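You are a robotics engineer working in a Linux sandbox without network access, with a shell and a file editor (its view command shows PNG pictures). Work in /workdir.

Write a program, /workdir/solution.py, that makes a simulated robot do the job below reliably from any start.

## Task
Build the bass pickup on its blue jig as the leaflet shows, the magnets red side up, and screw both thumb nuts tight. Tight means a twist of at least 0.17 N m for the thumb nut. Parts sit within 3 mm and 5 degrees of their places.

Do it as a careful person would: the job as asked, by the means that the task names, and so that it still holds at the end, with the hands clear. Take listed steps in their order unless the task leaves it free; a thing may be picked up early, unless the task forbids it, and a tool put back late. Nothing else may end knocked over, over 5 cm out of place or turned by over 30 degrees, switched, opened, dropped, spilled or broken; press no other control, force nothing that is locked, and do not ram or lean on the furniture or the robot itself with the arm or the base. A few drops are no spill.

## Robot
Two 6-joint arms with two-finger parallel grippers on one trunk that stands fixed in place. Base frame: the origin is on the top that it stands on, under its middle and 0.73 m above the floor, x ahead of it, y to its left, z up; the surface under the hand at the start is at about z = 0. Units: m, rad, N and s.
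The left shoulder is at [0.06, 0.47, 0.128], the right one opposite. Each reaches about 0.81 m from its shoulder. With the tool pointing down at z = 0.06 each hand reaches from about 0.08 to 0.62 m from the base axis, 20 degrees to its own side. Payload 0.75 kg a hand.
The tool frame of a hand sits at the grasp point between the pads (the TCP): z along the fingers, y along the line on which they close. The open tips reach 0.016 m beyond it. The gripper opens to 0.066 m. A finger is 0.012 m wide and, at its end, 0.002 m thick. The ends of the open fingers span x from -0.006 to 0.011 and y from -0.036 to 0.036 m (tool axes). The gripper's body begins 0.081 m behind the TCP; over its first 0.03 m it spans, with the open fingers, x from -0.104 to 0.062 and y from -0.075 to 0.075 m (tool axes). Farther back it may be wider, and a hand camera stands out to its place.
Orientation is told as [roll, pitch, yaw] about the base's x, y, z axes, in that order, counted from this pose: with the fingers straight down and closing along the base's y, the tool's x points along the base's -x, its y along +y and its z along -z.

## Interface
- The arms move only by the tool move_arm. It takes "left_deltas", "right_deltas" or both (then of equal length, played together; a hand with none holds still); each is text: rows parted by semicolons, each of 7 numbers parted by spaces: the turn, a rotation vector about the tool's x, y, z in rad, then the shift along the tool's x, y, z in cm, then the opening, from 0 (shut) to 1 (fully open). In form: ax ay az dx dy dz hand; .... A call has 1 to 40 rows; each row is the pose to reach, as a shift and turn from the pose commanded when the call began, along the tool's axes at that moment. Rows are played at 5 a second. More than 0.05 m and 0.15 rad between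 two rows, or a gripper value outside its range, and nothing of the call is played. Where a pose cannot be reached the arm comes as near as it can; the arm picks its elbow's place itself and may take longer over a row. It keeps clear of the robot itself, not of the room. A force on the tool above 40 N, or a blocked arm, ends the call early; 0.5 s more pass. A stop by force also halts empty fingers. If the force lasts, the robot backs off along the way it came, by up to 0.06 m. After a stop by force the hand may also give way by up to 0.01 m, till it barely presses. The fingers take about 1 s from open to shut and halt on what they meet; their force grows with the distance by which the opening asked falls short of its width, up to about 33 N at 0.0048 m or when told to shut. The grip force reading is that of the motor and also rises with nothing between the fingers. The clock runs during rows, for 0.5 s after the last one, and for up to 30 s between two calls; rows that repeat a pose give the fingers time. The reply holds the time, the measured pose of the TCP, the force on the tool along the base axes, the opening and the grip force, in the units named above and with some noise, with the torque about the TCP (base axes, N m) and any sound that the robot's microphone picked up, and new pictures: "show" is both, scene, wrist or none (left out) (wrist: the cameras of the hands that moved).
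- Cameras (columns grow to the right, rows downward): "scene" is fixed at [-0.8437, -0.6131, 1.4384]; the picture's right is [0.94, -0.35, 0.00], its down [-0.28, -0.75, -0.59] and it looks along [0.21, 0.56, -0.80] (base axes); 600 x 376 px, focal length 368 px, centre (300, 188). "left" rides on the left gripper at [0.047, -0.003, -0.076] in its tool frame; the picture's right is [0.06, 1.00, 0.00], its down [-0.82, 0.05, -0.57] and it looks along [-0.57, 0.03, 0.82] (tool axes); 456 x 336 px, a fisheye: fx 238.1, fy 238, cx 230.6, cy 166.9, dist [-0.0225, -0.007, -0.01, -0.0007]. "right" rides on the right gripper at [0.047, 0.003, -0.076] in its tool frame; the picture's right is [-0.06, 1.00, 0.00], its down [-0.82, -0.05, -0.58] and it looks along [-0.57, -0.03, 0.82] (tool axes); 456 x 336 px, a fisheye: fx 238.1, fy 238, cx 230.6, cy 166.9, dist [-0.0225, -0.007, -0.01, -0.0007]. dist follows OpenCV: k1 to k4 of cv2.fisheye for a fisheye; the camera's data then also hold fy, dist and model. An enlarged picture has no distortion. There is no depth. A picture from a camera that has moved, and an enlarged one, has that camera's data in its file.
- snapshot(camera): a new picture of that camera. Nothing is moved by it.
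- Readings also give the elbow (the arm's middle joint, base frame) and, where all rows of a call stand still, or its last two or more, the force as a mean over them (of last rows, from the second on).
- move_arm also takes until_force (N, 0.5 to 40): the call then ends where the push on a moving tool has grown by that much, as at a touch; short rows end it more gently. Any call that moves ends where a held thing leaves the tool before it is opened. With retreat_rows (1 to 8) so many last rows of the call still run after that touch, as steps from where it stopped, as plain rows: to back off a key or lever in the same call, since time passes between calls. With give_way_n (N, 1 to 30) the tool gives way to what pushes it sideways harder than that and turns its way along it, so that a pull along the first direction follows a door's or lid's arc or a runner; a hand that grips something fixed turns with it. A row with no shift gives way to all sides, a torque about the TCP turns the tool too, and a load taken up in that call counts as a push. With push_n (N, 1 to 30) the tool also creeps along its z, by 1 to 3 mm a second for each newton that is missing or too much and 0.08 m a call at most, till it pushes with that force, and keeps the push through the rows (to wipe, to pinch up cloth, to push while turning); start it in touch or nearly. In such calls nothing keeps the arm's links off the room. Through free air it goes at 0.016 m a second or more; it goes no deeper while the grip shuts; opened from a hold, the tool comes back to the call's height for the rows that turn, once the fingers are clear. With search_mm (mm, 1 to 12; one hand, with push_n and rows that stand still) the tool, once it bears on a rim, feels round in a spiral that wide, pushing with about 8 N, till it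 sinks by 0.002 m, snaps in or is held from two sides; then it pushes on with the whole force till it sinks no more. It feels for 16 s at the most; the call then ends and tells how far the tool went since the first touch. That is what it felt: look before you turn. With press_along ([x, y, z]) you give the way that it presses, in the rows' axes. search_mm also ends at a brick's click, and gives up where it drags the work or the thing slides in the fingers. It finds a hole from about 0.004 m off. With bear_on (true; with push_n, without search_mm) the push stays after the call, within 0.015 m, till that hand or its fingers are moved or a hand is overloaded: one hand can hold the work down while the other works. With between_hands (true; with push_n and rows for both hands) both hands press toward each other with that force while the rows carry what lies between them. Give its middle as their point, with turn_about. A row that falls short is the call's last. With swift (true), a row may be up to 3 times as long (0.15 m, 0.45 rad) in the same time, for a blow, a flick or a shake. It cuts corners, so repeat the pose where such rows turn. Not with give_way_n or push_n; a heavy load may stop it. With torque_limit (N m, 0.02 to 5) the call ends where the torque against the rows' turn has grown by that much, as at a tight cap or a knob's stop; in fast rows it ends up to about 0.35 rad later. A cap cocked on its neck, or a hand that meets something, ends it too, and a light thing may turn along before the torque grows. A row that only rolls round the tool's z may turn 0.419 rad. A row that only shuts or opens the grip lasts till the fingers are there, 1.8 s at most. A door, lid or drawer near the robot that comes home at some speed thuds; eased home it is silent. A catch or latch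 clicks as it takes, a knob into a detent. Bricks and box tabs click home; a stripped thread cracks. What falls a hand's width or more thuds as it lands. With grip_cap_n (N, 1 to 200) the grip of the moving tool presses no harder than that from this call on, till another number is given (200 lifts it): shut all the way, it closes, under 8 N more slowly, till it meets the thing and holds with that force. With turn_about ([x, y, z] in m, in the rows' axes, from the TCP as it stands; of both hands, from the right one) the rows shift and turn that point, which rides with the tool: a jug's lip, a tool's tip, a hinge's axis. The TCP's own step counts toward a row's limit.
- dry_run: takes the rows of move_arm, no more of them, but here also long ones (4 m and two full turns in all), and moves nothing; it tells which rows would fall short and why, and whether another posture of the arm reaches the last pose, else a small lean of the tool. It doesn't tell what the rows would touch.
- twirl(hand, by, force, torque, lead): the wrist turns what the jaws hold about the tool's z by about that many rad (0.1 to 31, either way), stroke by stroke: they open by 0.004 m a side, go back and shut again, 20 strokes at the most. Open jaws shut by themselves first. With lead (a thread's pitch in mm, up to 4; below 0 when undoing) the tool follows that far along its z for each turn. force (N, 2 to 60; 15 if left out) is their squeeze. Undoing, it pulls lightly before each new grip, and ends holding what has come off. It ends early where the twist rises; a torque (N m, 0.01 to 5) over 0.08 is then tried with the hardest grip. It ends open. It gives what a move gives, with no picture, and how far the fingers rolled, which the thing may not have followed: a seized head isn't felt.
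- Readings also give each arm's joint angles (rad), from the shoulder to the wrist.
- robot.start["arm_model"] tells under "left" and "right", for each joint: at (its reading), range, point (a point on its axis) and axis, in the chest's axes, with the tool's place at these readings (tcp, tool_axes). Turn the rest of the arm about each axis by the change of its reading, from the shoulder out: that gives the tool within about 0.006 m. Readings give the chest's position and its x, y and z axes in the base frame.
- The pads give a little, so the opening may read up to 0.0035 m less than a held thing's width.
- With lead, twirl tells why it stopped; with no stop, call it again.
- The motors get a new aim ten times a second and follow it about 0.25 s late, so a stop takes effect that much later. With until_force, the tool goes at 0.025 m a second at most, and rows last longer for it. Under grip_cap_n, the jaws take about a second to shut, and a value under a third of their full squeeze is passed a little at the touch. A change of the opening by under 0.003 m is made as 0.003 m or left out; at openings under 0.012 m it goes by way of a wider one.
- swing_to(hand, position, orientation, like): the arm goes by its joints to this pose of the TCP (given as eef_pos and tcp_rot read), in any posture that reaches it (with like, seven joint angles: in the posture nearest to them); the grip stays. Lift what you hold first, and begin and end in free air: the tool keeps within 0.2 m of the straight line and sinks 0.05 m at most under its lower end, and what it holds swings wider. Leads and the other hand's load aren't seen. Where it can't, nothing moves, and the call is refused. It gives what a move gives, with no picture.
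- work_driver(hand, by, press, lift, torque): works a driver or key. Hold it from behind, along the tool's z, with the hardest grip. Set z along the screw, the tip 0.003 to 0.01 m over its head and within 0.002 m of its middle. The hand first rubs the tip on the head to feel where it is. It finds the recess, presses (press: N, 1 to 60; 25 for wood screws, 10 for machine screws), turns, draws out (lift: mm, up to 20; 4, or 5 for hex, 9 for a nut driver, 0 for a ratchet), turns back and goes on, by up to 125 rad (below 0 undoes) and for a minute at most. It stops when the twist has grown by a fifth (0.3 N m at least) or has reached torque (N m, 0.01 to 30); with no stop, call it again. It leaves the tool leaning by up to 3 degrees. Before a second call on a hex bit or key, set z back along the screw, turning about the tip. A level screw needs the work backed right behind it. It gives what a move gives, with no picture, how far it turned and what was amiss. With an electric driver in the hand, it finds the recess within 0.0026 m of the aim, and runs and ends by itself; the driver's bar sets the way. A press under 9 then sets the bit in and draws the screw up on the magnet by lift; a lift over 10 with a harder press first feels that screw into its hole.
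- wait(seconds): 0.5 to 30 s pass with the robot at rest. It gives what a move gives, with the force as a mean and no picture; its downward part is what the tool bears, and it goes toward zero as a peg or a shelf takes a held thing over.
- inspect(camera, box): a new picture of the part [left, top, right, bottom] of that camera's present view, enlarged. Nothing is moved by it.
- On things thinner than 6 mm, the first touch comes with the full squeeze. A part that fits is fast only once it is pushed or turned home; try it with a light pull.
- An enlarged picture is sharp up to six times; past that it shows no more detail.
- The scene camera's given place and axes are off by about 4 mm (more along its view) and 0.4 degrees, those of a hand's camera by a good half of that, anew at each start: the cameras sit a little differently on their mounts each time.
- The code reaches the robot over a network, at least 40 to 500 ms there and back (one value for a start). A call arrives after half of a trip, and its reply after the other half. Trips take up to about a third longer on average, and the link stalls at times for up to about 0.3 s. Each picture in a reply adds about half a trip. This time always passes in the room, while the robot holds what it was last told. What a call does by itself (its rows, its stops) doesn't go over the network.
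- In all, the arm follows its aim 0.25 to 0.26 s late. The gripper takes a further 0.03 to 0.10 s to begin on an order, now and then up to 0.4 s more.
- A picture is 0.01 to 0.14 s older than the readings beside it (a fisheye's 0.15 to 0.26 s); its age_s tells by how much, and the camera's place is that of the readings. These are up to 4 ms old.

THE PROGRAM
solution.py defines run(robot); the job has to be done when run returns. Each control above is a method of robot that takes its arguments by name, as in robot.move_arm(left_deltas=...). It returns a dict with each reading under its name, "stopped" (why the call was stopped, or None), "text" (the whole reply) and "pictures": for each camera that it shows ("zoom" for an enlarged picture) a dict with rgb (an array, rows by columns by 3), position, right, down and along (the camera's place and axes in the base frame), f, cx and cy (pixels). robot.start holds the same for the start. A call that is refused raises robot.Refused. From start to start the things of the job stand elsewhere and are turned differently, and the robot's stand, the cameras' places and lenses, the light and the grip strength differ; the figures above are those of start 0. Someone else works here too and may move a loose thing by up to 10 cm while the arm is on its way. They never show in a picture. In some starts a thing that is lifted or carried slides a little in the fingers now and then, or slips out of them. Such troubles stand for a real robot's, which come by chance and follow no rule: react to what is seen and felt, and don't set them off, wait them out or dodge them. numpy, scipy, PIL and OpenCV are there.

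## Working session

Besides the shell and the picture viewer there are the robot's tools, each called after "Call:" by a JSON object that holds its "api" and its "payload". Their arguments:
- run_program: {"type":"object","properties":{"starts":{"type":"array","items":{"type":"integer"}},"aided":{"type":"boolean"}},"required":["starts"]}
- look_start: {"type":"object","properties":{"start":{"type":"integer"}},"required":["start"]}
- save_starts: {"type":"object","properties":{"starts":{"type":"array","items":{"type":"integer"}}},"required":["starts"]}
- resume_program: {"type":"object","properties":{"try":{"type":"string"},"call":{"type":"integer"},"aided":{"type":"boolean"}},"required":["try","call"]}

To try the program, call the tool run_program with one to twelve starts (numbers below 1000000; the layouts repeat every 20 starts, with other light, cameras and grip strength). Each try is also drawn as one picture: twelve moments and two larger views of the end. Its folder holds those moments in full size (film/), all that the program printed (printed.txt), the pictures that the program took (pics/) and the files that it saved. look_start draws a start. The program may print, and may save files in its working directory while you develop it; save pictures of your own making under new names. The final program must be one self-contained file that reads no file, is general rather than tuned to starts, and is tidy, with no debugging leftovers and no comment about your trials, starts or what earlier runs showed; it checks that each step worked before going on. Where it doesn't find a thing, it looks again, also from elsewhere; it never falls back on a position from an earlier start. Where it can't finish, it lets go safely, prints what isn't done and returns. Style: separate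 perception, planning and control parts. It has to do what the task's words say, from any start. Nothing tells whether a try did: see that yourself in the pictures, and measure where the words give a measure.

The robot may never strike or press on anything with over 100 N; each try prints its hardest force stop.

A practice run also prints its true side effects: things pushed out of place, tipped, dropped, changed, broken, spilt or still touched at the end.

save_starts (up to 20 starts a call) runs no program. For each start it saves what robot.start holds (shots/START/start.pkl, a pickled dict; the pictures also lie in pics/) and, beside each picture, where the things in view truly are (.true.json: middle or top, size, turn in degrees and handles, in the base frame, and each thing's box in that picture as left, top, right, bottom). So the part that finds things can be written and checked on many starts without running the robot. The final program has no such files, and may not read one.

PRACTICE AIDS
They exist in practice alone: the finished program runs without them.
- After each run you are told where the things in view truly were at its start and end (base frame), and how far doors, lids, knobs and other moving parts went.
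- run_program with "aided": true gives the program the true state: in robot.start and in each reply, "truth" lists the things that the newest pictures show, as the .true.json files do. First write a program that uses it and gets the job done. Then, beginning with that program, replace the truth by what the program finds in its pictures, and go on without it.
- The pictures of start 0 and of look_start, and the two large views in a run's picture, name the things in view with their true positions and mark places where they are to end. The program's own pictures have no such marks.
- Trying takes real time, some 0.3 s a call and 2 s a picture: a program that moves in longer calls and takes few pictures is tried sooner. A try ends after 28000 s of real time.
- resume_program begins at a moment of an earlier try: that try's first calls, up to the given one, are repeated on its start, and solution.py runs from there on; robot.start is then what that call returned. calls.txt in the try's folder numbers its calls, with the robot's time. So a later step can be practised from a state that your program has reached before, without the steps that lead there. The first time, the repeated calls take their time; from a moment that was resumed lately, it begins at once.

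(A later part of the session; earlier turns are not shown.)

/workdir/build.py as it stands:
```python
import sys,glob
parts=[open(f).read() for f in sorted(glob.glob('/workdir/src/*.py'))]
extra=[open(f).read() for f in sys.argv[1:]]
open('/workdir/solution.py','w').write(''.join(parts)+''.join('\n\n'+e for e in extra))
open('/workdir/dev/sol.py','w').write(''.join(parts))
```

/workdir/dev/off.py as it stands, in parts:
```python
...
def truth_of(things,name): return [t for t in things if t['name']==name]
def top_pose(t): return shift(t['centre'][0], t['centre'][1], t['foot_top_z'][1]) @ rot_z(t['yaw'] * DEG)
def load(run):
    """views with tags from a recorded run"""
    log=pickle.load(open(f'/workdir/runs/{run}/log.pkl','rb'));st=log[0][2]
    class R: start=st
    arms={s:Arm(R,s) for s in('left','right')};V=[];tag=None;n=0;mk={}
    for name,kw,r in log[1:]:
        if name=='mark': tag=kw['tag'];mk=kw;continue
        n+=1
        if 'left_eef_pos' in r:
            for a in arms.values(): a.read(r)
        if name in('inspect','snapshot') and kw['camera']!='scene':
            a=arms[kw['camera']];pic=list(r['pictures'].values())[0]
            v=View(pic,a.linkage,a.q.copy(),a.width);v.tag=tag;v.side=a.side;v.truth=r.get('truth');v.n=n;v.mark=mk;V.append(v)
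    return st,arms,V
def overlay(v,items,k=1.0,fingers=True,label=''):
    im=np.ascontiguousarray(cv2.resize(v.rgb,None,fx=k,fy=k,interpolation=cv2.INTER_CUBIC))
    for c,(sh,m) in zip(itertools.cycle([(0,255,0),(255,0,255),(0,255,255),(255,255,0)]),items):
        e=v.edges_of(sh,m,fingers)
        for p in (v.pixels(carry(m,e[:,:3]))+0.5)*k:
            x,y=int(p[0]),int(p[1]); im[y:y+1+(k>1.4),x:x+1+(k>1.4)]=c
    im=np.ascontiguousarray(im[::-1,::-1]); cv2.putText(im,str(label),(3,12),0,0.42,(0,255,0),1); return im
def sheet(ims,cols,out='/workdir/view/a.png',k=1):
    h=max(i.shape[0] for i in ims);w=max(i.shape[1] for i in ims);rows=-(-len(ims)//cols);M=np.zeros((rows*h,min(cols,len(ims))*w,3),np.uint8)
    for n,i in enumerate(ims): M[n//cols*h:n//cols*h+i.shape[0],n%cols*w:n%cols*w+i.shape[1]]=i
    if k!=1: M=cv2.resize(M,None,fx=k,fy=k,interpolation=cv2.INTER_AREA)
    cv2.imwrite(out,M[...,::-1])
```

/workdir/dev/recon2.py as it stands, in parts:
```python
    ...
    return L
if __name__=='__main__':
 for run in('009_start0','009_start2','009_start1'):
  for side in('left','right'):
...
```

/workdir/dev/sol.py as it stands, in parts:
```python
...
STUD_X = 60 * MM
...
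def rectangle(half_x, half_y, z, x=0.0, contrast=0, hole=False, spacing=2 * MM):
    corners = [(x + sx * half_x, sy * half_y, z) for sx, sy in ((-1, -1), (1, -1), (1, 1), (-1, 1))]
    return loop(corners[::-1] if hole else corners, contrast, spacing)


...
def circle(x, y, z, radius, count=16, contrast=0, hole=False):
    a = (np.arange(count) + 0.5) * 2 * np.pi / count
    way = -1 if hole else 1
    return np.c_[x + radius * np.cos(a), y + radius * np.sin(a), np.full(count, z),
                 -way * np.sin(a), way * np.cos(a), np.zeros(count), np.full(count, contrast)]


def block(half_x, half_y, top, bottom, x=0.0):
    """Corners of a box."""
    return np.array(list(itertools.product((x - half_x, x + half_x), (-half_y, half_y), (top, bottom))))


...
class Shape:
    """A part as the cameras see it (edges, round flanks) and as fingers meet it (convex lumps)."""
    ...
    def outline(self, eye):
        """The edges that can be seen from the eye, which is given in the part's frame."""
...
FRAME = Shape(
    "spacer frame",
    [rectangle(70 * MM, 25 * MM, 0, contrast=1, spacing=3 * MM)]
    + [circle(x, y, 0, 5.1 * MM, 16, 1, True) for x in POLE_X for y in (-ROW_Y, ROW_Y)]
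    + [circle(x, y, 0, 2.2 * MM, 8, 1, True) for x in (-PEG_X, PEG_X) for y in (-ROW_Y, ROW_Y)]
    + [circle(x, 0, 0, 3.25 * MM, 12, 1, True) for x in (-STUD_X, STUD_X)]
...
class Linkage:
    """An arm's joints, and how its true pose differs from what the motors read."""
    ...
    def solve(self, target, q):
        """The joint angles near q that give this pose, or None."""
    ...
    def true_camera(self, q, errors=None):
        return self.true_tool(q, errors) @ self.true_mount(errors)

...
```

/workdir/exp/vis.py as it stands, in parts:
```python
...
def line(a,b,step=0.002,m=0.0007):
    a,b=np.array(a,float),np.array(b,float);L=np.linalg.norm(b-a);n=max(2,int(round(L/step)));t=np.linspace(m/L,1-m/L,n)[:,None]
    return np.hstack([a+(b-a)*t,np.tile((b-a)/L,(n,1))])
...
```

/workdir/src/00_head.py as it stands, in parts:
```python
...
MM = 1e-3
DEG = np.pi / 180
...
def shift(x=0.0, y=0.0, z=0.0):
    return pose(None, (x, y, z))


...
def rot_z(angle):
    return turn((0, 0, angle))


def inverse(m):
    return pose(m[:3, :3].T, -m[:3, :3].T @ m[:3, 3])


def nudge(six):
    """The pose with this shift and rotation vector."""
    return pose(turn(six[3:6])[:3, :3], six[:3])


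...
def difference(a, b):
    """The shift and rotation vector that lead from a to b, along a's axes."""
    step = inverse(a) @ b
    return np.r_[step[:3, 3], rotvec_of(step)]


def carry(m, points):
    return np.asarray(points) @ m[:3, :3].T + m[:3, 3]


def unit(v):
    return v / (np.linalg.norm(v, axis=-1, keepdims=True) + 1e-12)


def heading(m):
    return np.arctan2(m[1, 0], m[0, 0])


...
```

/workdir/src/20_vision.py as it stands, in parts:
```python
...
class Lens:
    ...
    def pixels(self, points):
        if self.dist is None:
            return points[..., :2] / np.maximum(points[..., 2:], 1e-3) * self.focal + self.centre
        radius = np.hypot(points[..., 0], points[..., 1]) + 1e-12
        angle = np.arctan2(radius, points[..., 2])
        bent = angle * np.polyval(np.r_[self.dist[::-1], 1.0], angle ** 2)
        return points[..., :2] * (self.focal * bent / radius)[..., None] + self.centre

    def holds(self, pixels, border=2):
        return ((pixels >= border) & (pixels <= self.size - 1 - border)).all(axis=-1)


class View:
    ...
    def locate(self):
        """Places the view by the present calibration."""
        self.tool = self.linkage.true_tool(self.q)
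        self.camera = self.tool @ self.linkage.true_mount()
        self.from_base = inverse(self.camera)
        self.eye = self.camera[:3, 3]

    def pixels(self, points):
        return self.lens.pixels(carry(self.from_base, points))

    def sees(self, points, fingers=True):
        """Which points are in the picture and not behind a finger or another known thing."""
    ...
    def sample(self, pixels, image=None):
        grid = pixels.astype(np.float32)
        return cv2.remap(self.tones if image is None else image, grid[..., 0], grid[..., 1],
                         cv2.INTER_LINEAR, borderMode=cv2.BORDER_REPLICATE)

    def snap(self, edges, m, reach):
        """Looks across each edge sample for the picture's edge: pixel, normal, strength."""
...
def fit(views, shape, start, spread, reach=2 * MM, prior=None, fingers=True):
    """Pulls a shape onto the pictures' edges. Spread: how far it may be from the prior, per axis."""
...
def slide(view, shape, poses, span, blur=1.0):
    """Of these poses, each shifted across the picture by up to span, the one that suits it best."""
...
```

```bash
cd /workdir; cat > src/35_calib.py <<'E'


def calibrate(records, places):
    """Finds the arms' errors from many sightings of level things that have not moved.

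    Records are (view, sighting) pairs. Places map a shape to its rough pose, whose height is
    taken as known; they are returned refined.
    """
    linkages = list({id(view.linkage): view.linkage for view, _ in records}.values())
    shapes = list(places)
    size = len(Linkage.SPREAD)
    floor = np.diag(np.r_[[0.15 * MM] * 3, [1e-3] * 3] ** 2)
    seen = [(view, linkages.index(view.linkage), shapes.index(sighting.shape), view.from_base @ sighting.pose,
             np.linalg.inv(np.linalg.cholesky(sighting.covariance / 4 + floor))) for view, sighting in records]

    def unpack(x):
        errors = Linkage.EXPECTED + x[:size * len(linkages)].reshape(-1, size) * Linkage.SPREAD
        moves = x[size * len(linkages):].reshape(-1, 4) * (0.1, 0.1, 0.5 * MM, 0.5)
        return errors, [shift(*move[:3]) @ places[shape] @ rot_z(move[3]) for shape, move in zip(shapes, moves)]

    def misses(x):
        errors, poses = unpack(x)
        return np.concatenate([x] + [
            weight @ difference(view.linkage.true_camera(view.q, errors[arm]) @ relative, poses[thing])
            for view, arm, thing, relative, weight in seen])

    x = np.zeros(size * len(linkages) + 4 * len(shapes))
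    x = least_squares(misses, x, max_nfev=4).x
    errors, poses = unpack(least_squares(misses, x, loss="soft_l1", f_scale=2.0, max_nfev=6).x)
    for linkage, found in zip(linkages, errors):
        linkage.errors = found
    return dict(zip(shapes, poses))
E
python3 build.py; cd dev; cat >> off.py <<'E'
WIDE=np.r_[[.02]*3,[.1]*3]
def acquire(v,shape,M,span=0.04):
    m=slide(v,shape,[M@rot_z(a*DEG) for a in range(-8,9,2)],span,2.0)
    s=fit([v],shape,m,WIDE,3*MM);return fit([v],shape,s.pose,WIDE,1*MM)
def ortho(v,z,x0,x1,y0,y1,res=0.25*MM):
    X,Y=np.meshgrid(np.arange(x1,x0,-res),np.arange(y1,y0,-res),indexing='ij')
    px=v.pixels(np.dstack([X,Y,np.full_like(X,z)]));im=v.sample(px,v.rgb);im[~v.lens.holds(px)]=0;return im
E
cat > a.py <<'E'
from off import *
import time
st,arms,V=load('009_start0');F=top_pose(truth_of(st['truth'],'spacer frame')[0])
rec=[(v,acquire(v,FRAME,F)) for v in V[:6]];t=time.time()
P=calibrate(rec,{FRAME:F});print(time.time()-t,arms['left'].linkage.errors*1e3,difference(F,P[FRAME])*1e3)
for v in V:v.locate()
for v in V[:6]:print(difference(P[FRAME],fit([v],FRAME,P[FRAME],WIDE).pose)*1e3)
sheet([ortho(V[i],0.04,0.26,0.38,-0.07,0.14,0.33*MM) for i in (6,7,8,13,14,18)]+[ortho(V[i],0.021,0.30,0.44,-0.28,-0.07,0.33*MM) for i in (21,23,24)],3)
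E
python3 a.py
```

```text
0.31064939498901367 [ -0.1  -16.76   7.75  24.99  -4.12 -64.08   2.45   1.25  -2.72   0.65  -2.54   0.54  24.15   9.16  23.44] [ 1.99 -3.45 -0.26  0.    0.   -8.44]
[-0.02 -0.04 -0.01 -0.56 -2.48 -0.02]
[ 0.2   0.06 -0.14  4.88  1.79 -0.46]
[-0.05  0.2  -0.14  3.17 -1.39 -0.31]
[-0.13 -0.01  0.43  1.55  2.49 -0.4 ]
[-0.01 -0.09  0.26  1.43  1.24  0.64]
[ 0.1  -0.06 -0.43 -4.23  1.68 -0.61]
```

View /workdir/view/a.png

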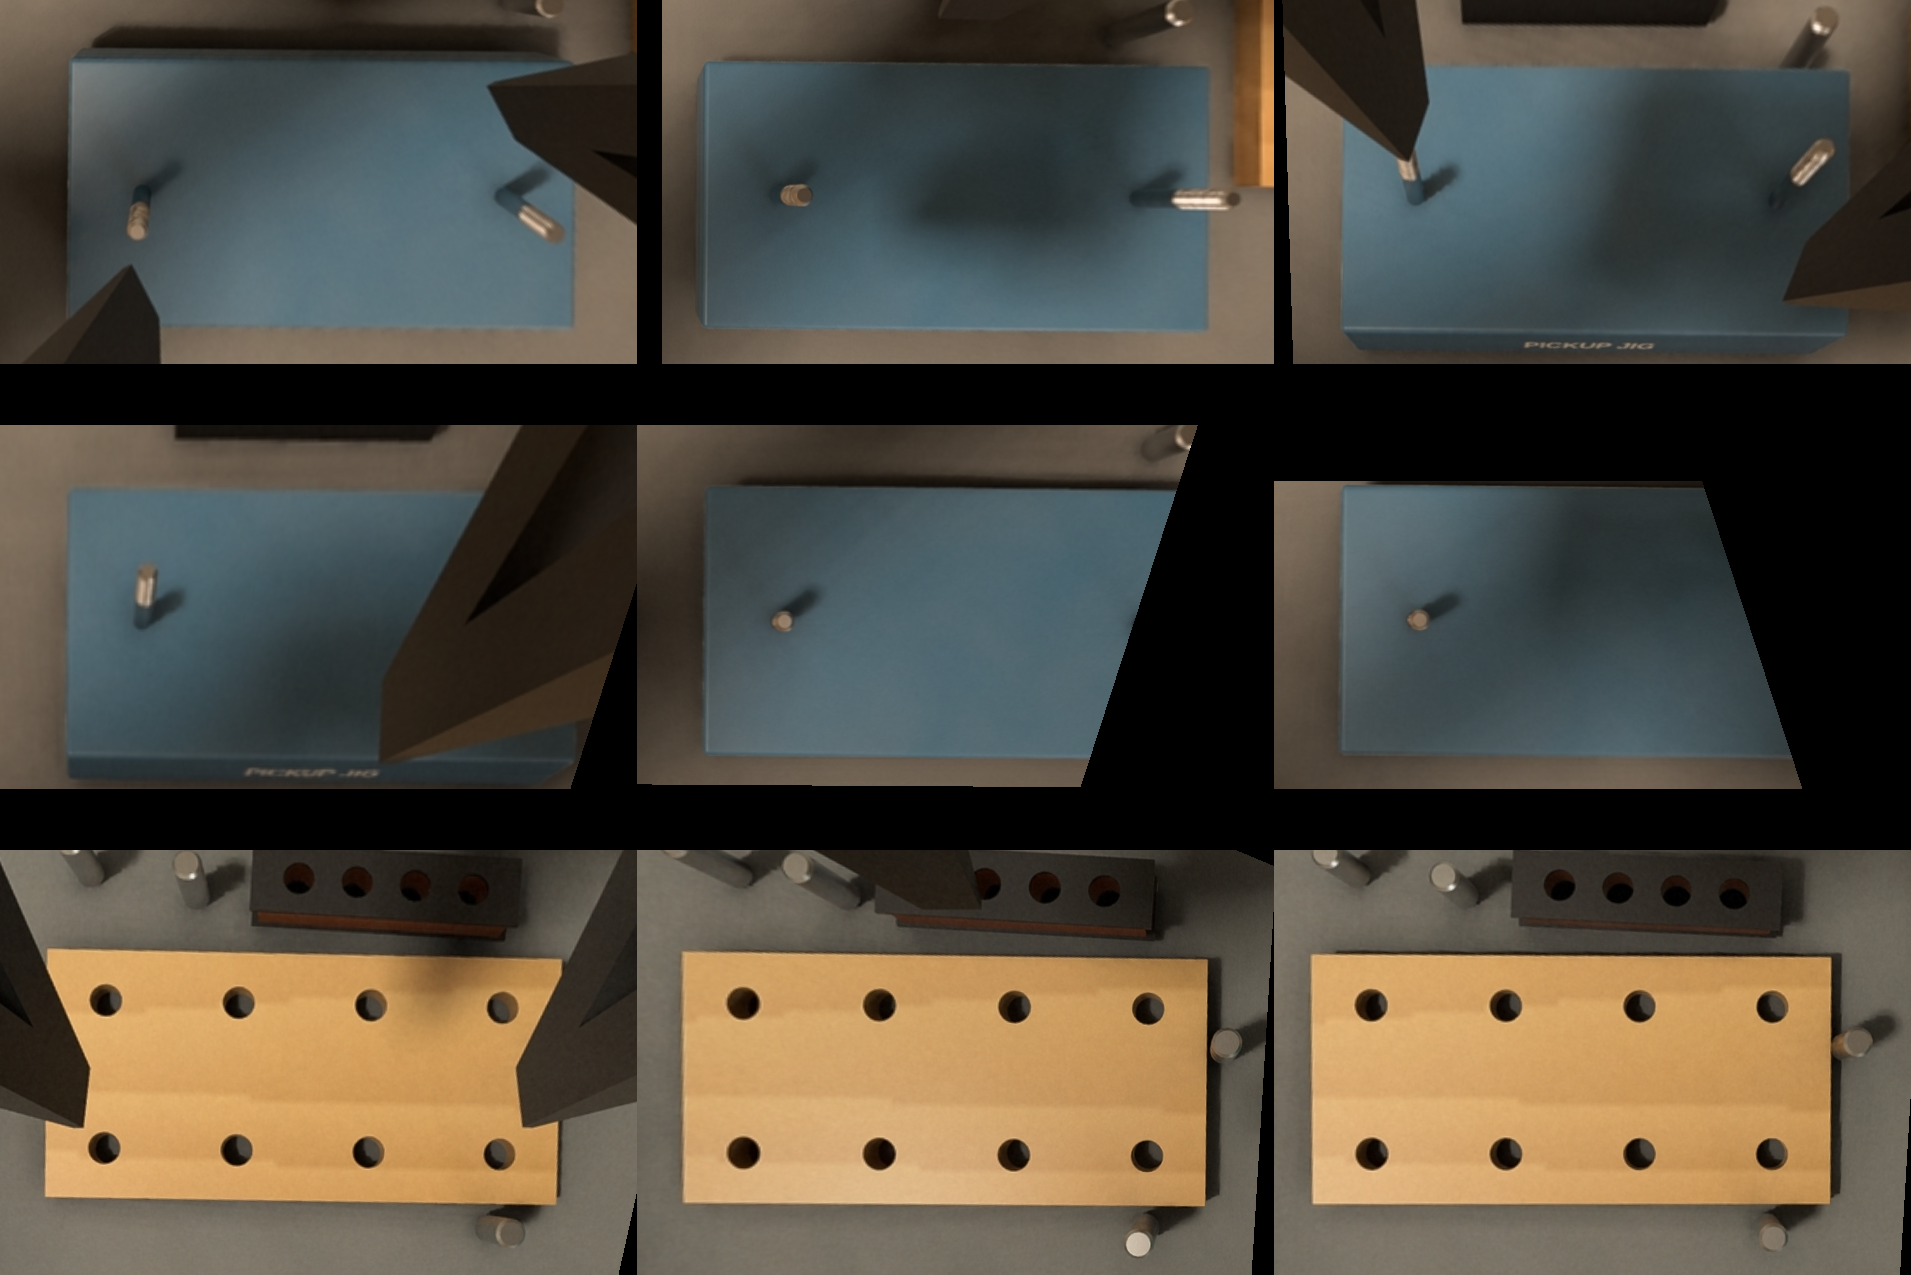

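```bash
cd /workdir/dev; cat > dims.py <<'E'
from off import *
def jointfit(obs,makers,dims,poses,free_err=True,iters=4,reach=2.5,level=True,verbose=True):
    """obs: list of (view,name). makers: name->fn(dims)->edges(n,7) fixed count or Shape. poses: name->4x4 (z is free)."""
    lks=list({id(v.linkage):v.linkage for v,_ in obs}.values());names=list(poses);keys=list(dims)
    for it in range(iters):
        M=[]
        for v,n in obs:
            v.locate();sh=makers[n](dims);m=poses[n]
            own=getattr(v,'own',{}).get(n) if it==0 else None
            m=m if own is None else own
            eye=carry(inverse(m),v.eye);e=sh.outline(eye);e=e[v.sees(carry(m,e[:,:3]))]
            if not len(e):continue
            at,nrm,st=v.snap(e,m,reach);w=np.clip((st/v.faint-1)/3,0,1)
            # dims jacobian by nearest sample
            D=[]
            full=lambda s:np.vstack([s.edges[:,:3]]+[flank(s,eye)])
            f0=full(sh);idx=np.argmin(np.linalg.norm(e[:,None,:3]-f0[None],axis=2),1)
            for k in keys:
                f1=full(makers[n]({**dims,k:dims[k]+1e-4}))
                D.append((f1-f0)[idx]/1e-4 if f1.shape==f0.shape else np.zeros((len(e),3)))
            M.append((v,n,e,at,nrm,w,np.array(D).reshape(len(keys),len(e),3)))
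        ne=15*len(lks)*free_err
        def unpack(x):
            err=[l.errors+x[15*i:15*i+15]*1e-3 if free_err else l.errors for i,l in enumerate(lks)]
            P={n:poses[n]@nudge(x[ne+6*i:ne+6*i+6]*1e-3*([1,1,1,0,0,1] if level else 1)) for i,n in enumerate(names)}
            return err,P,x[ne+6*len(names):]
        def res(x):
            err,P,dd=unpack(x);R=[((e-Linkage.EXPECTED)/Linkage.SPREAD) for e in err]+[x*1e-3,dd*.05]
            if 'frame' in P:R.append([(P['frame'][2,3]-.028)/1e-4])
            for v,n,e,at,nrm,w,D in M:
                C=inverse(v.linkage.true_camera(v.q,err[lks.index(v.linkage)]))
                R.append(((v.lens.pixels(carry(C@P[n],e[:,:3]+np.tensordot(dd,D,1)))-at)*nrm).sum(1)*w)
            return np.concatenate(R)
        x=np.zeros(ne+6*len(names)+len(keys))
        for k in range(3):
            r=res(x);J=np.array([(res(x+1e-2*e)-r)/1e-2 for e in np.eye(len(x))]).T
            W=1/(1+(r/(0.6 if it or k else 30))**2);W[:15*len(lks)+len(x)+len(keys)+1]=1
            H=J.T@(W[:,None]*J);x-=np.linalg.solve(H,J.T@(W*r))
        err,poses,dd=unpack(x);dims={k:dims[k]+d for k,d in zip(keys,dd)}
        for l,e in zip(lks,err):l.errors=e
    for v,_ in obs:v.locate()
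    if verbose:print('med px',np.median(np.abs(res(x)[100:])).round(2),{k:round(float(d),2) for k,d in dims.items()},{n:np.r_[m[:3,3]*1e3,heading(m)/DEG].round(1).tolist() for n,m in poses.items()})
    return dims,poses
def flank(s,eye):
    t=Shape.__new__(Shape);t.edges=np.zeros((0,7));t.flanks=s.flanks;t.solids=[];return t.outline(eye)[:,:3]
def holder(d):
    return Shape('holder',[rectangle(d['hx']*MM,d['hy']*MM,0,spacing=3.1*MM)]+[circle(x*d['hp']*MM,y*d['hr']*MM,0,d['hh']*MM,16,1,True) for x in(-1.5,-.5,.5,1.5) for y in(-1,1)],[block(d['hx']*MM,d['hy']*MM,0,-9*MM)])
def jig(d):
    return Shape('jig',[rectangle(d['jx']*MM,d['jy']*MM,0,spacing=3.1*MM)]+[circle(x,0,d['tip']*MM,d['tr']*MM,10) for x in(-STUD_X,STUD_X)],[block(d['jx']*MM,d['jy']*MM,0,-22*MM)],[(x,d['sr']*MM,29*MM,18*MM) for x in(-STUD_X,STUD_X)])
if __name__=='__main__':
  for run in '0126':
    st,arms,V=load('009_start'+run);F=top_pose(truth_of(st['truth'],'spacer frame')[0])
    d=dict(hx=87.,hy=42.,hp=45.,hr=25.,hh=5.3,jx=84.5,jy=44.5,tip=32.,tr=2.,sr=3.)
    P={'frame':F,'jig':shift(.32,.035,.035)@rot_z(-np.pi/2),'holder':shift(.365,-.17,.021)@rot_z(-np.pi/2)};mk={'frame':lambda d:FRAME,'jig':jig,'holder':holder}
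    S={n:mk[n](d) for n in P};rec=[(v,acquire(v,S[v.tag],P[v.tag])) for v in V if v.tag in P]
    print([round(s.score,2) for v,s in rec])
    Q=calibrate(rec,{S[n]:P[n] for n in P});P={n:Q[S[n]] for n in P}
    d,P=jointfit([(v,v.tag) for v in V if v.tag in P],mk,d,P,iters=5)
    print([(a.linkage.errors*1e3).round(1) for a in arms.values()])
    pickle.dump(({s:a.linkage.errors for s,a in arms.items()},P),open(f'cal{run}.pkl','wb'))
    if run=='0':sheet([overlay(v,[(mk[v.tag](d),P[v.tag])]) for v in V if v.tag in('jig',)]+[overlay(V[23],[(holder(d),P['holder'])])],3)
E
time python3 dims.py
```

```text
[0.99, 0.91, 0.99, 0.97, 0.97, 0.94, 0.68, 0.8, 0.74, 0.91, 0.88, 0.93, 0.9, 0.92, 0.62, 0.8, 0.7]
med px 0.15 {'hx': 88.26, 'hy': 42.3, 'hp': 45.4, 'hr': 25.21, 'hh': 5.36, 'jx': 84.79, 'jy': 44.58, 'tip': 29.69, 'tr': 2.14, 'sr': 2.88} {'frame': [310.4, 235.5, 28.0, -90.7], 'jig': [312.2, 30.7, 38.7, -90.7], 'holder': [359.0, -179.8, 19.5, -90.8]}
[array([  8.7, -10.6,   6.1,  23.5,  -4.6, -59.9,   2.4,   1.4,  -2.8,   3.2,  -3. ,   0.6,  10.5,   7.8,   0.3]), array([-4.4,  0.1,  2.1, -3.2, 31.6,  0.4,  1.2, -0.6, -0.8, -1.2,  1.6,  0. , -5.7, 23.3, -0.3])]
[0.97, 0.87, 0.97, 0.95, 0.92, 0.9, 0.67, 0.72, 0.43, 0.47, 0.83, 0.9, 0.85, 0.89, 0.8, 0.82, 0.78]
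med px 0.22 {'hx': 87.22, 'hy': 41.9, 'hp': 44.84, 'hr': 24.91, 'hh': 5.08, 'jx': 84.27, 'jy': 44.23, 'tip': 29.9, 'tr': 1.41, 'sr': 2.56} {'frame': [314.8, 239.7, 28.0, -90.6], 'jig': [319.6, 35.2, 37.9, -90.6], 'holder': [367.2, -177.4, 21.9, -90.7]}
[array([  5.4,  -8.4,  -3. ,  -4.5,  -1.1, -11.7,   4.2,   3.1,  -1.1,  -1.5,   3.5,   0.1,  28.2,   4.6,  50.4]), array([ 14.9,  -7.6,  -5.6, -29.5,  -4.7,  43.5,  -0.4,  -1.9,   4.5,  -0.4,   4.6,   0.4,   7.7,   9.1,  31.5])]
[0.98, 0.88, 0.99, 0.96, 0.98, 0.96, 0.68, 0.79, 0.43, 0.92, 0.86, 0.93, 0.9, 0.93, 0.87, 0.72, 0.59]
med px 0.16 {'hx': 87.89, 'hy': 42.18, 'hp': 45.22, 'hr': 25.14, 'hh': 5.34, 'jx': 84.68, 'jy': 44.43, 'tip': 30.74, 'tr': 1.83, 'sr': 2.71} {'frame': [316.8, 238.9, 28.0, -89.9], 'jig': [321.3, 34.4, 37.8, -89.9], 'holder': [368.1, -176.9, 20.1, -90.0]}
[array([ -1.8, -10.7,   5.1,  21.5, -20.6, -28.5,   2.1,  -0.8,  -1.2,   2.7,   3.3,   0.3,  15.8,   4.9, -18.8]), array([ -7.6, -20. ,   6.4,  30.7, -21.2, -12.8,  -0.1,   1.8,  -1.8,  -5.7,  -2.9,  -0.1,  20.7,  18. ,  63.1])]
[0.96, 0.92, 0.99, 0.98, 0.96, 0.95, 0.52, 0.58, 0.71, 0.93, 0.87, 0.93, 0.91, 0.94, 0.52, 0.72, 0.69]
med px 0.2 {'hx': 87.68, 'hy': 42.11, 'hp': 45.12, 'hr': 25.06, 'hh': 5.27, 'jx': 84.43, 'jy': 44.58, 'tip': 31.01, 'tr': 2.08, 'sr': 2.6} {'frame': [314.6, 236.8, 28.0, -90.9], 'jig': [316.7, 32.1, 39.1, -90.7], 'holder': [362.4, -180.2, 19.5, -90.7]}
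[array([ 13.2,  -0.7,   1.3,   5.9, -19.3,  16.6,  -4. ,  -1.3,   4.5,   1. ,   0.1,  -0.2,   8.2,  -0.1, -58. ]), array([  1.1,  -6.4,   4.7, -18.3,  22.1,  27.7,   3.2,   1.9,   0.8,   0.7,  -0.8,   0.3,   6.5,   5.7,  55.8])]
real	0m32.314s
user	0m40.807s
sys	0m0.368s
```

View /workdir/view/a.png

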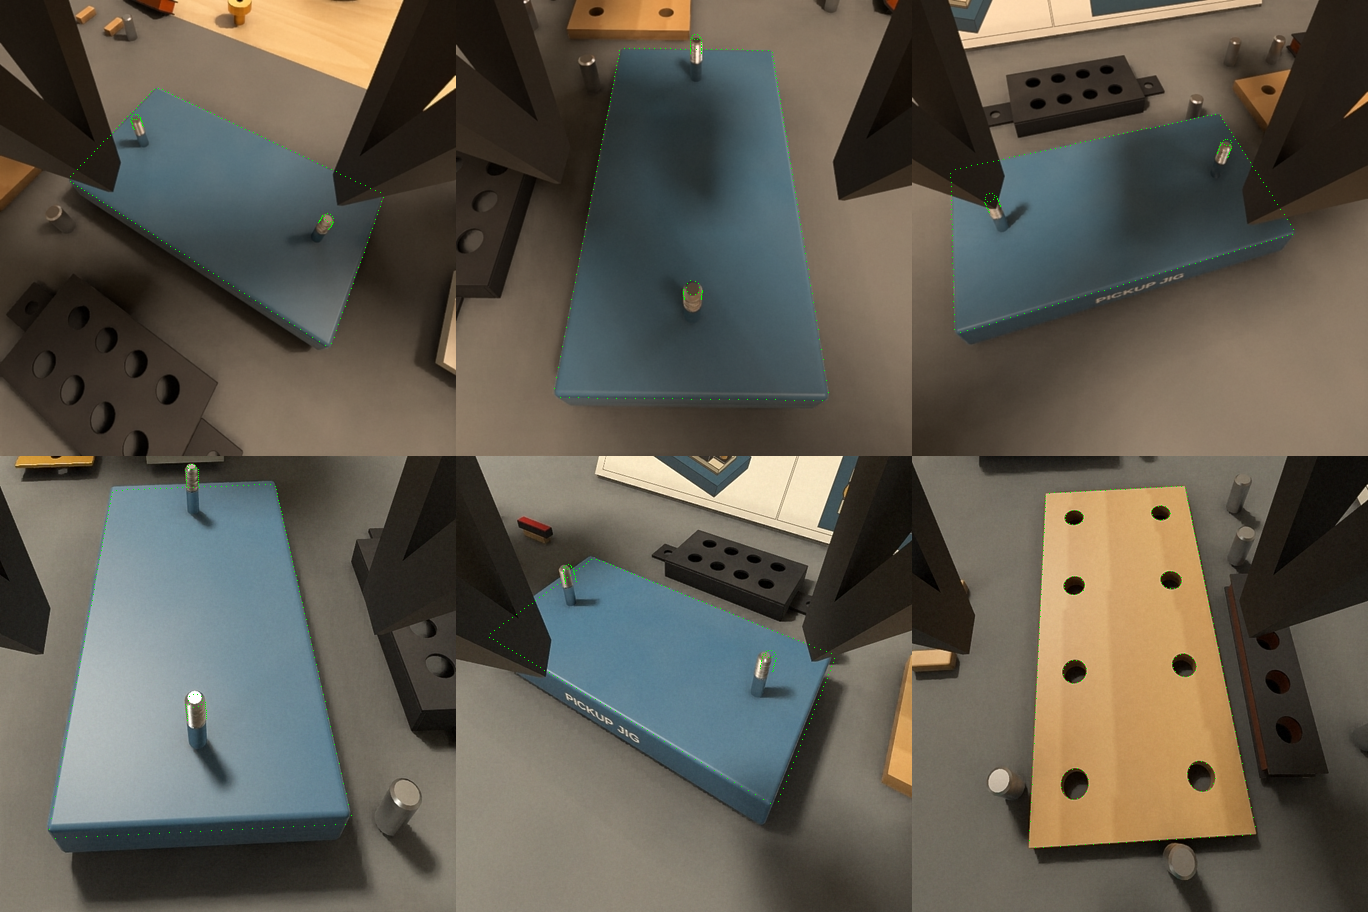

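```bash
cd /workdir/dev; cat > a.py <<'E'
from off import *
st,arms,V=load('009_start2')
def show(rgb,k,step=50):
    im=cv2.resize((255*(rgb/255.)**0.55).astype(np.uint8),None,fx=k,fy=k,interpolation=cv2.INTER_CUBIC)
    for t in range(0,rgb.shape[1],step):
        cv2.line(im,(int(t*k),0),(int(t*k),8),(0,255,0));cv2.putText(im,str(t),(int(t*k)+2,18),0,.4,(0,255,0))
    for t in range(0,rgb.shape[0],step):
        cv2.line(im,(0,int(t*k)),(8,int(t*k)),(0,255,0));cv2.putText(im,str(t),(10,int(t*k)+4),0,.4,(0,255,0))
    return im
F=[v for v in V if v.tag=='finger'];print([(v.side,v.width,v.lens.focal,v.lens.centre) for v in F])
sheet([show(v.rgb,1.4) for v in F[:3]]+[show(st['pictures']['left']['rgb'],1.4)]+[show(F[3].rgb,1.4),show(F[5].rgb,1.4)],3)
E
python3 a.py
```

```text
[('left', 0.04, 724.2, array([229.4, 216.6])), ('left', 0.02, 724.2, array([229.4, 216.6])), ('left', 0.0079, 724.2, array([229.4, 216.6])), ('right', 0.04, 724.2, array([229.4, 216.6])), ('right', 0.02, 724.2, array([229.4, 216.6])), ('right', 0.0079, 724.2, array([229.4, 216.6]))]
```

View /workdir/view/a.png

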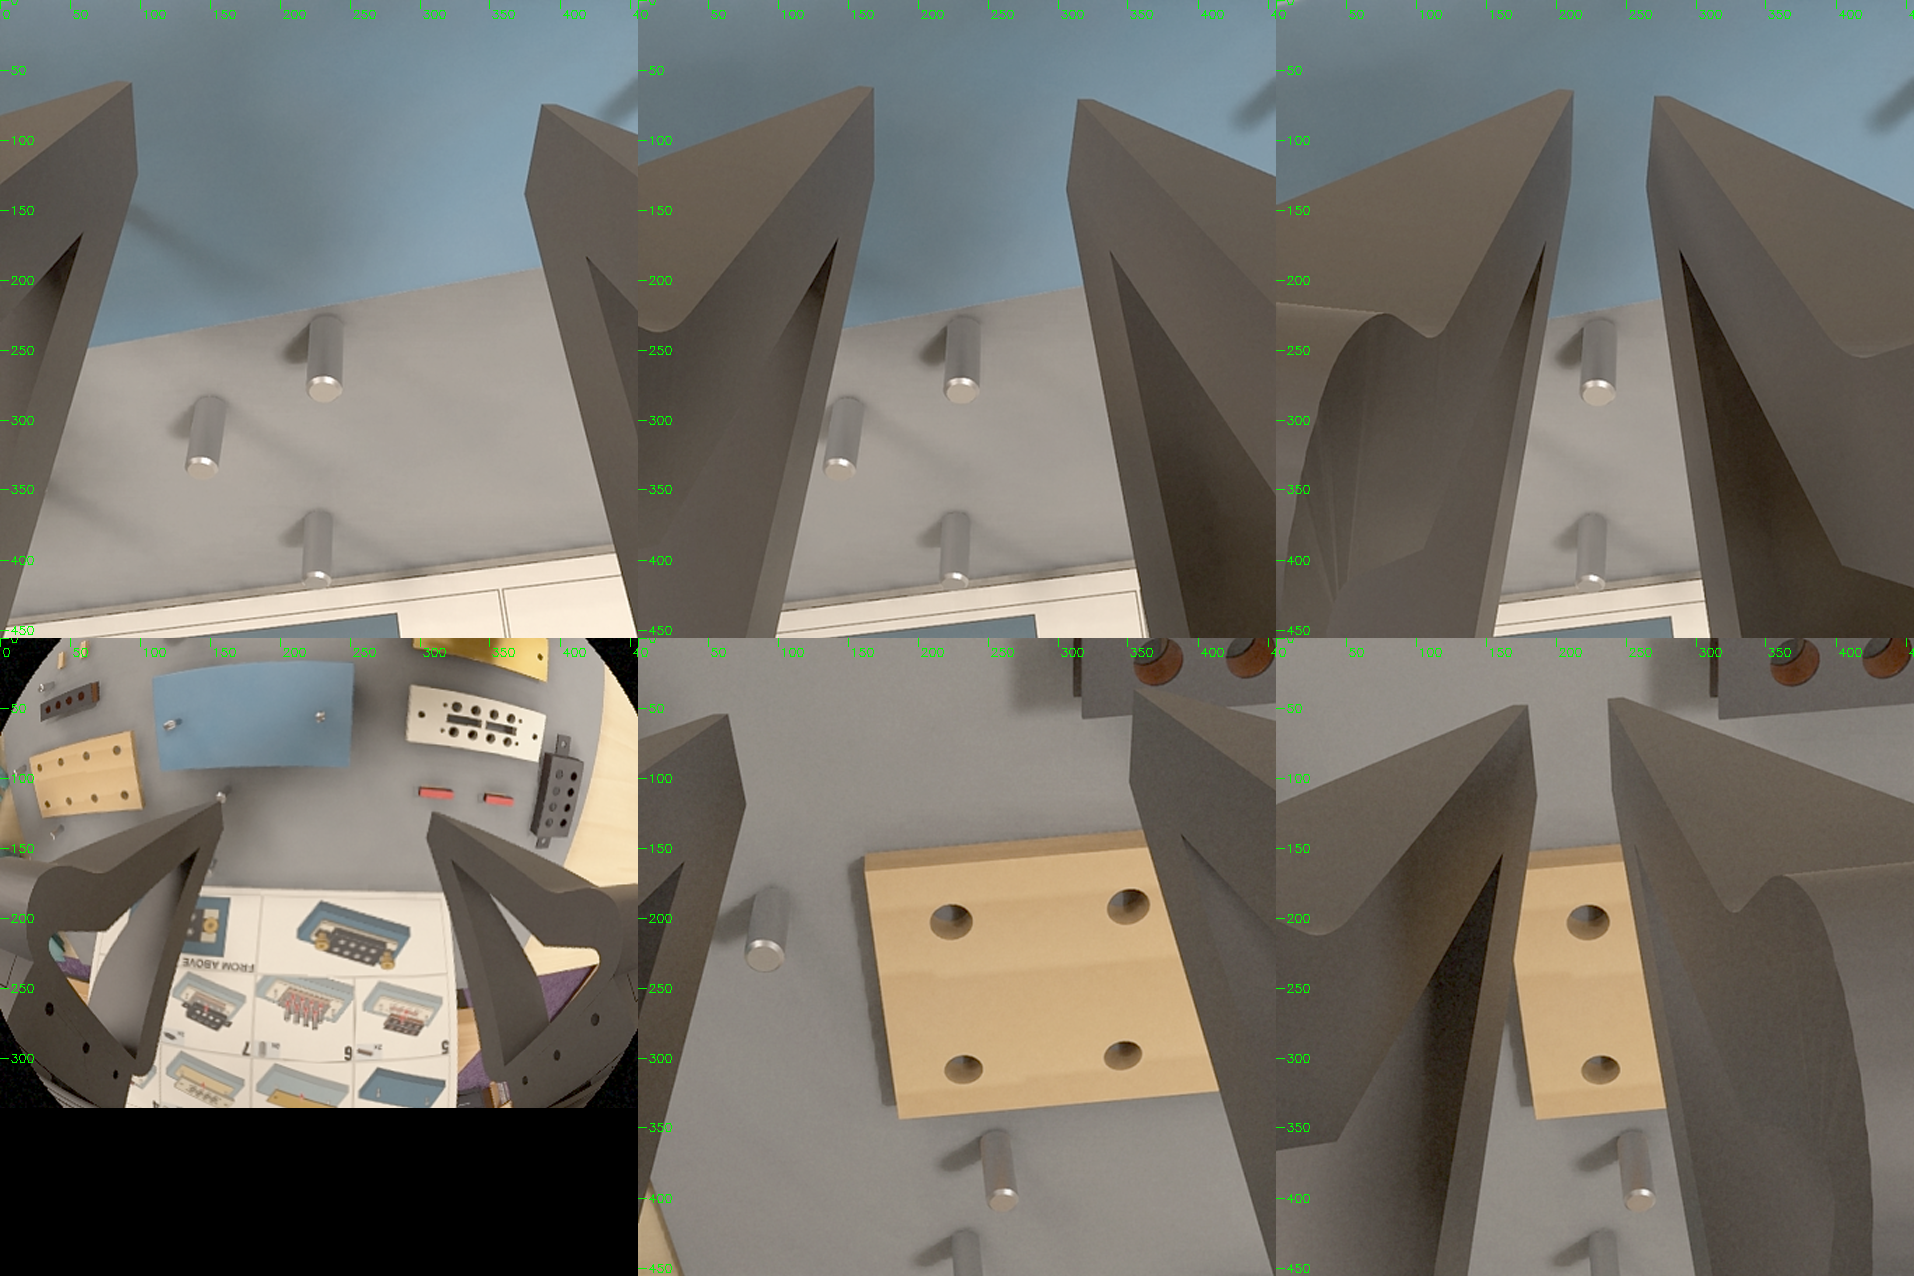

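```bash
cd /workdir/dev; cat > fing.py <<'E'
from off import *
def fedges(d,w):
    E=[]
    for s in(-1,1):
        def P(side,outer,h):
            x=d['xa']+d['ka']*h if side>0 else -d['xa']-d['kb']*h
            if outer: x=d['xo']+d['ko']*h
            return np.array([x,s*(w*500+d['y0']+d['toe']*h+outer*(d['t0']+d['kt']*h)),16-h])*MM
        n=lambda a,b,k:np.c_[a+(np.arange(k)[:,None]+.75)/(k+.5)*(b-a),np.tile(unit(b-a),(k,1)),np.zeros(k)]
        E+=[n(P(1,0,0),P(-1,0,0),12),n(P(-1,0,0),P(-1,0,45),30),n(P(1,1,0),P(1,1,30),25),n(P(1,0,4),P(1,0,30),15),n(P(1,0,0),P(1,1,0),3)]
    return np.vstack(E)
d=dict(xa=5.5,ka=.15,kb=.25,xo=5.5,ko=.15,y0=0.,toe=0.,t0=1.5,kt=.3);keys=list(d)
G=[]
for run in '0126':
    st,arms,V=load('009_start'+run);cal=pickle.load(open(f'cal{run}.pkl','rb'))[0]
    for s in arms:G.append([arms[s].linkage,[v for v in V if v.side==s and v.tag=='finger']+[v for v in V if v.side==s and v.tag=='survey'][:2],cal[s][6:12].copy(),cal[s][6:12].copy()])
for it,reach in enumerate([25,18,12,8,5,3,2,2]):
    M=[]
    for gi,(lk,vs,e,_) in enumerate(G):
        for v in vs:
            v.from_base=inverse(nudge(e)@lk.mount);E=fedges(d,v.width);at,nrm,stg=v.snap(E,np.eye(4),max(2,reach*v.lens.focal/724));ok=v.lens.holds(v.pixels(E[:,:3]),4)
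            M.append((gi,v,at,nrm,np.clip((stg/v.faint-1)/3,0,1)*ok))
    def res(x):
        dd={k:d[k]+x[i]*(1 if k in('xa','xo','y0','t0') else .03) for i,k in enumerate(keys)};es=[G[g][2]+x[9+6*g:15+6*g]*1e-3 for g in range(len(G))]
        return np.concatenate([x[:9]*.1]+[e/Linkage.SPREAD[6:12] for e in es]+[((v.lens.pixels(carry(inverse(nudge(es[g])@G[g][0].mount),fedges(dd,v.width)[:,:3]))-at)*nrm).sum(1)*w for g,v,at,nrm,w in M])
    x=np.zeros(9+48);r=res(x);J=np.array([(res(x+1e-2*e)-r)/1e-2 for e in np.eye(len(x))]).T
    for k in range(5):
        W=1/(1+((r+J@x)/max(.5,reach/4))**2)/max(.5,reach/4)**2;W[:57]=1;x=-np.linalg.solve(J.T@(W[:,None]*J),J.T@(W*r))
    d={k:d[k]+x[i]*(1 if k in('xa','xo','y0','t0') else .03) for i,k in enumerate(keys)}
    for g in range(len(G)):G[g][2]=G[g][2]+x[9+6*g:15+6*g]*1e-3
print({k:round(float(v),3) for k,v in d.items()},np.median(np.abs(r[r!=0])))
for lk,vs,e,e0 in G:print(((nudge(e)@lk.mount)-(nudge(e0)@lk.mount))[:3,3]*1e3,e*1e3,e0*1e3)
ims=[]
for v in G[4][1][:4]+G[1][1][:4]:
    im=v.rgb.copy()
    for p in v.pixels(fedges(d,v.width)[:,:3]):cv2.circle(im,(int(p[0]+.5),int(p[1]+.5)),1,(0,255,0),-1)
    ims.append(im)
sheet(ims,4)
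E
python3 fing.py
```

```text
{'xa': 4.932, 'ka': -0.354, 'kb': 0.366, 'xo': 4.048, 'ko': 0.341, 'y0': -0.118, 'toe': 0.103, 't0': 1.866, 'kt': -0.273} 0.1838957369316881
[-3.64 -0.6  -0.35] [-1.14  1.25 -3.12 -1.   -1.74 -2.31] [ 2.39  1.39 -2.82  3.21 -3.    0.6 ]
[-3.93  0.3   1.33] [-2.74 -0.86  0.48  4.63  1.13  2.4 ] [ 1.21 -0.61 -0.82 -1.18  1.55  0.  ]
[-3.4   0.1   0.05] [ 0.94  3.22 -0.94  0.52  4.9  -3.84] [ 4.22  3.09 -1.06 -1.49  3.53  0.12]
[-2.57  0.5  -0.85] [-3.41 -2.18  3.34  7.71 -0.97  2.84] [-0.43 -1.95  4.48 -0.39  4.58  0.43]
[-3.25 -0.64  0.73] [-1.09 -1.08 -0.47 -3.99  4.29  4.15] [ 2.1  -0.77 -1.23  2.69  3.34  0.28]
[-4.01  0.69 -0.32] [-4.03  1.98 -2.15 -0.68 -2.44  1.84] [-0.06  1.77 -1.84 -5.72 -2.89 -0.12]
[-3.01 -0.3   1.47] [-7.22 -1.38  5.83 -2.6  -3.11  0.76] [-3.96 -1.31  4.52  1.04  0.08 -0.17]
[-4.1  -0.2  -1.24] [-0.75  1.33 -0.38  2.86  0.53  4.75] [ 3.24  1.9   0.8   0.68 -0.81  0.28]
```

View /workdir/view/a.png

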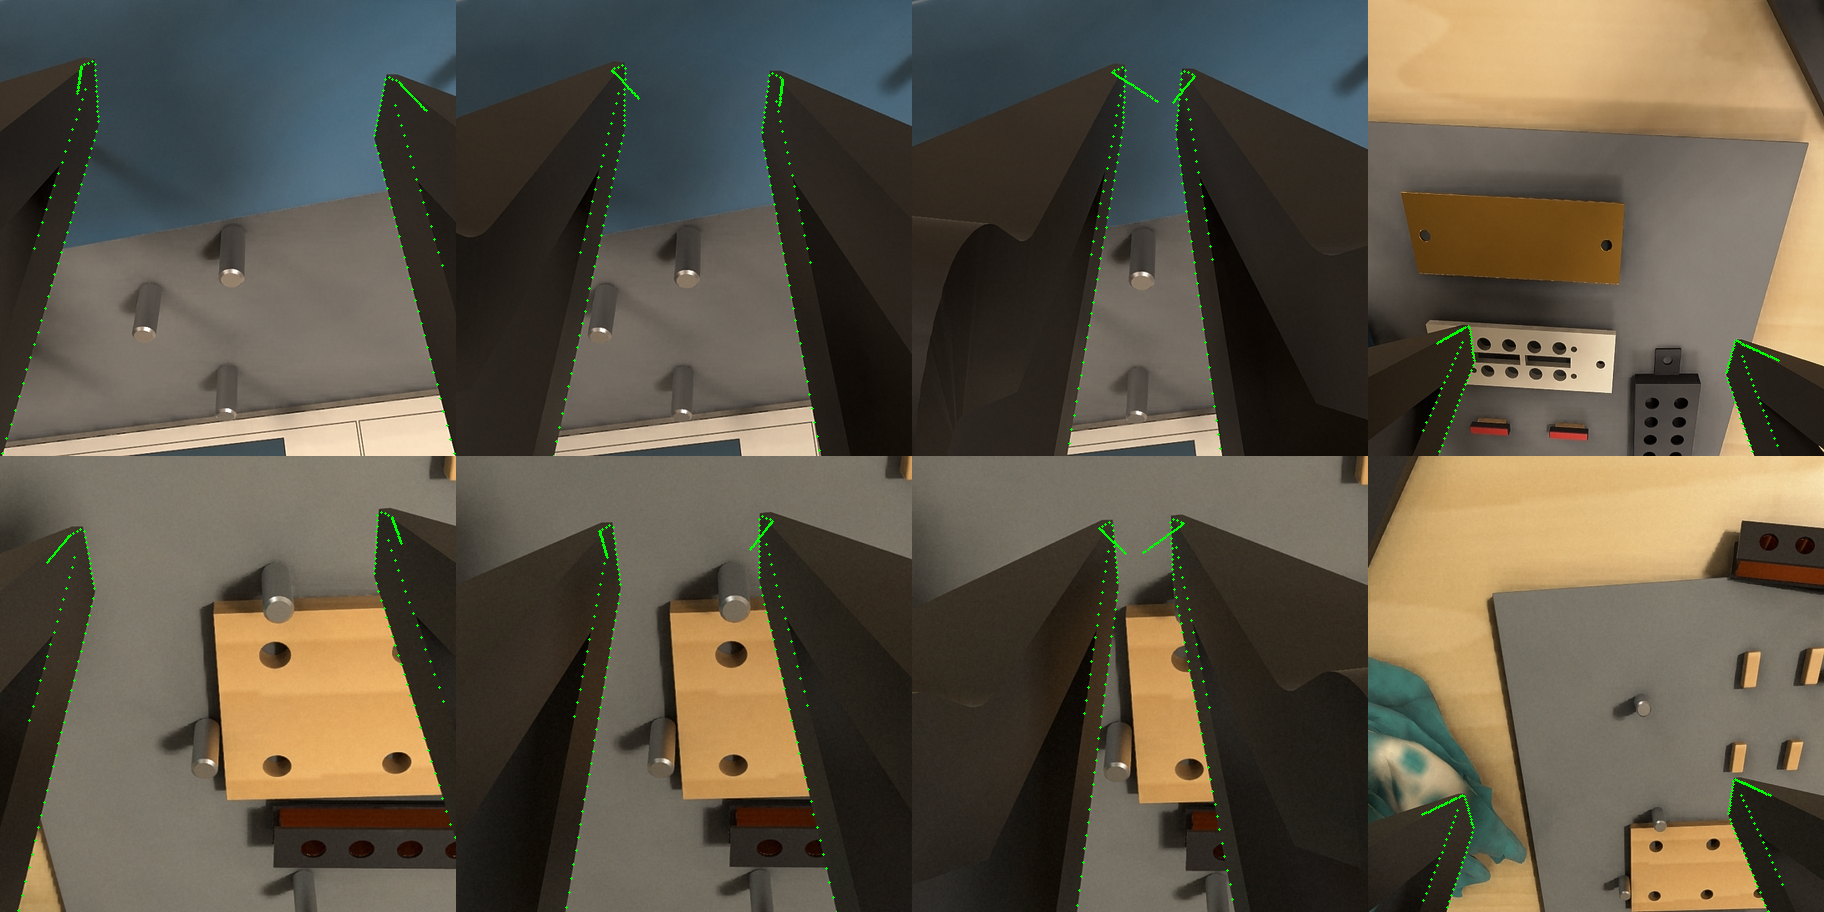

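```bash
cd /workdir/dev; sed -i "s/x=d\['xa'\]+d\['ka'\]\*h if side>0 else -d\['xa'\]-d\['kb'\]\*h/x=d['xa']+d['ka']*h if side>0 else d['xb']-d['kb']*h/; s/if outer: x=d\['xo'\]+d\['ko'\]\*h/if outer: x=d['xa']+d['ko']*h/; s/d=dict(xa=5.5.*kt=.3)/d=dict(xa=8.8,ka=.2,kb=.33,xb=-1.8,ko=.2,y0=-.1,toe=0.1,t0=1.6,kt=.55)/; s/('xa','xo','y0','t0')/('xa','xb','y0','t0')/g; s/\[e\/Linkage.SPREAD\[6:12\] for e in es\]/[(e-g[3])\/np.r_[[.6e-3]*3,[4e-3]*3] for e,g in zip(es,G)]/; s/\[25,18,12,8,5,3,2,2\]/[30,30,20,20,12,8,5,3,2,2]/" fing.py; python3 fing.py
```

```text
{'xa': 8.582, 'ka': 0.191, 'kb': 0.355, 'xb': -1.463, 'ko': 0.185, 'y0': -0.108, 'toe': 0.1, 't0': 1.709, 'kt': 0.373} 0.22375600784916688
[-0.11 -0.64 -0.44] [ 2.38  1.25 -3.22 -0.97 -1.9  -3.26] [ 2.39  1.39 -2.82  3.21 -3.    0.6 ]
[-0.44  0.31  1.25] [ 0.77 -0.86  0.41  4.42  1.42  3.  ] [ 1.21 -0.61 -0.82 -1.18  1.55  0.  ]
[0.39 0.   0.2 ] [ 4.48  3.21 -0.94  0.28  1.58 -5.3 ] [ 4.22  3.09 -1.06 -1.49  3.53  0.12]
[ 0.52  0.44 -1.15] [ 0.09 -2.19  3.29  6.99  4.35  3.04] [-0.43 -1.95  4.48 -0.39  4.58  0.43]
[ 0.44 -0.57  0.8 ] [ 2.45 -1.06 -0.48 -3.31  2.41  4.16] [ 2.1  -0.77 -1.23  2.69  3.34  0.28]
[-0.57  0.57 -0.43] [-0.51  1.96 -2.21 -1.95 -1.45  1.9 ] [-0.06  1.77 -1.84 -5.72 -2.89 -0.12]
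[ 0.23 -0.35  1.23] [-3.71 -1.38  5.75 -2.17  0.26 -0.95] [-3.96 -1.31  4.52  1.04  0.08 -0.17]
[-0.58 -0.28 -1.31] [ 2.76  1.32 -0.47  1.95  0.36  4.76] [ 3.24  1.9   0.8   0.68 -0.81  0.28]
```

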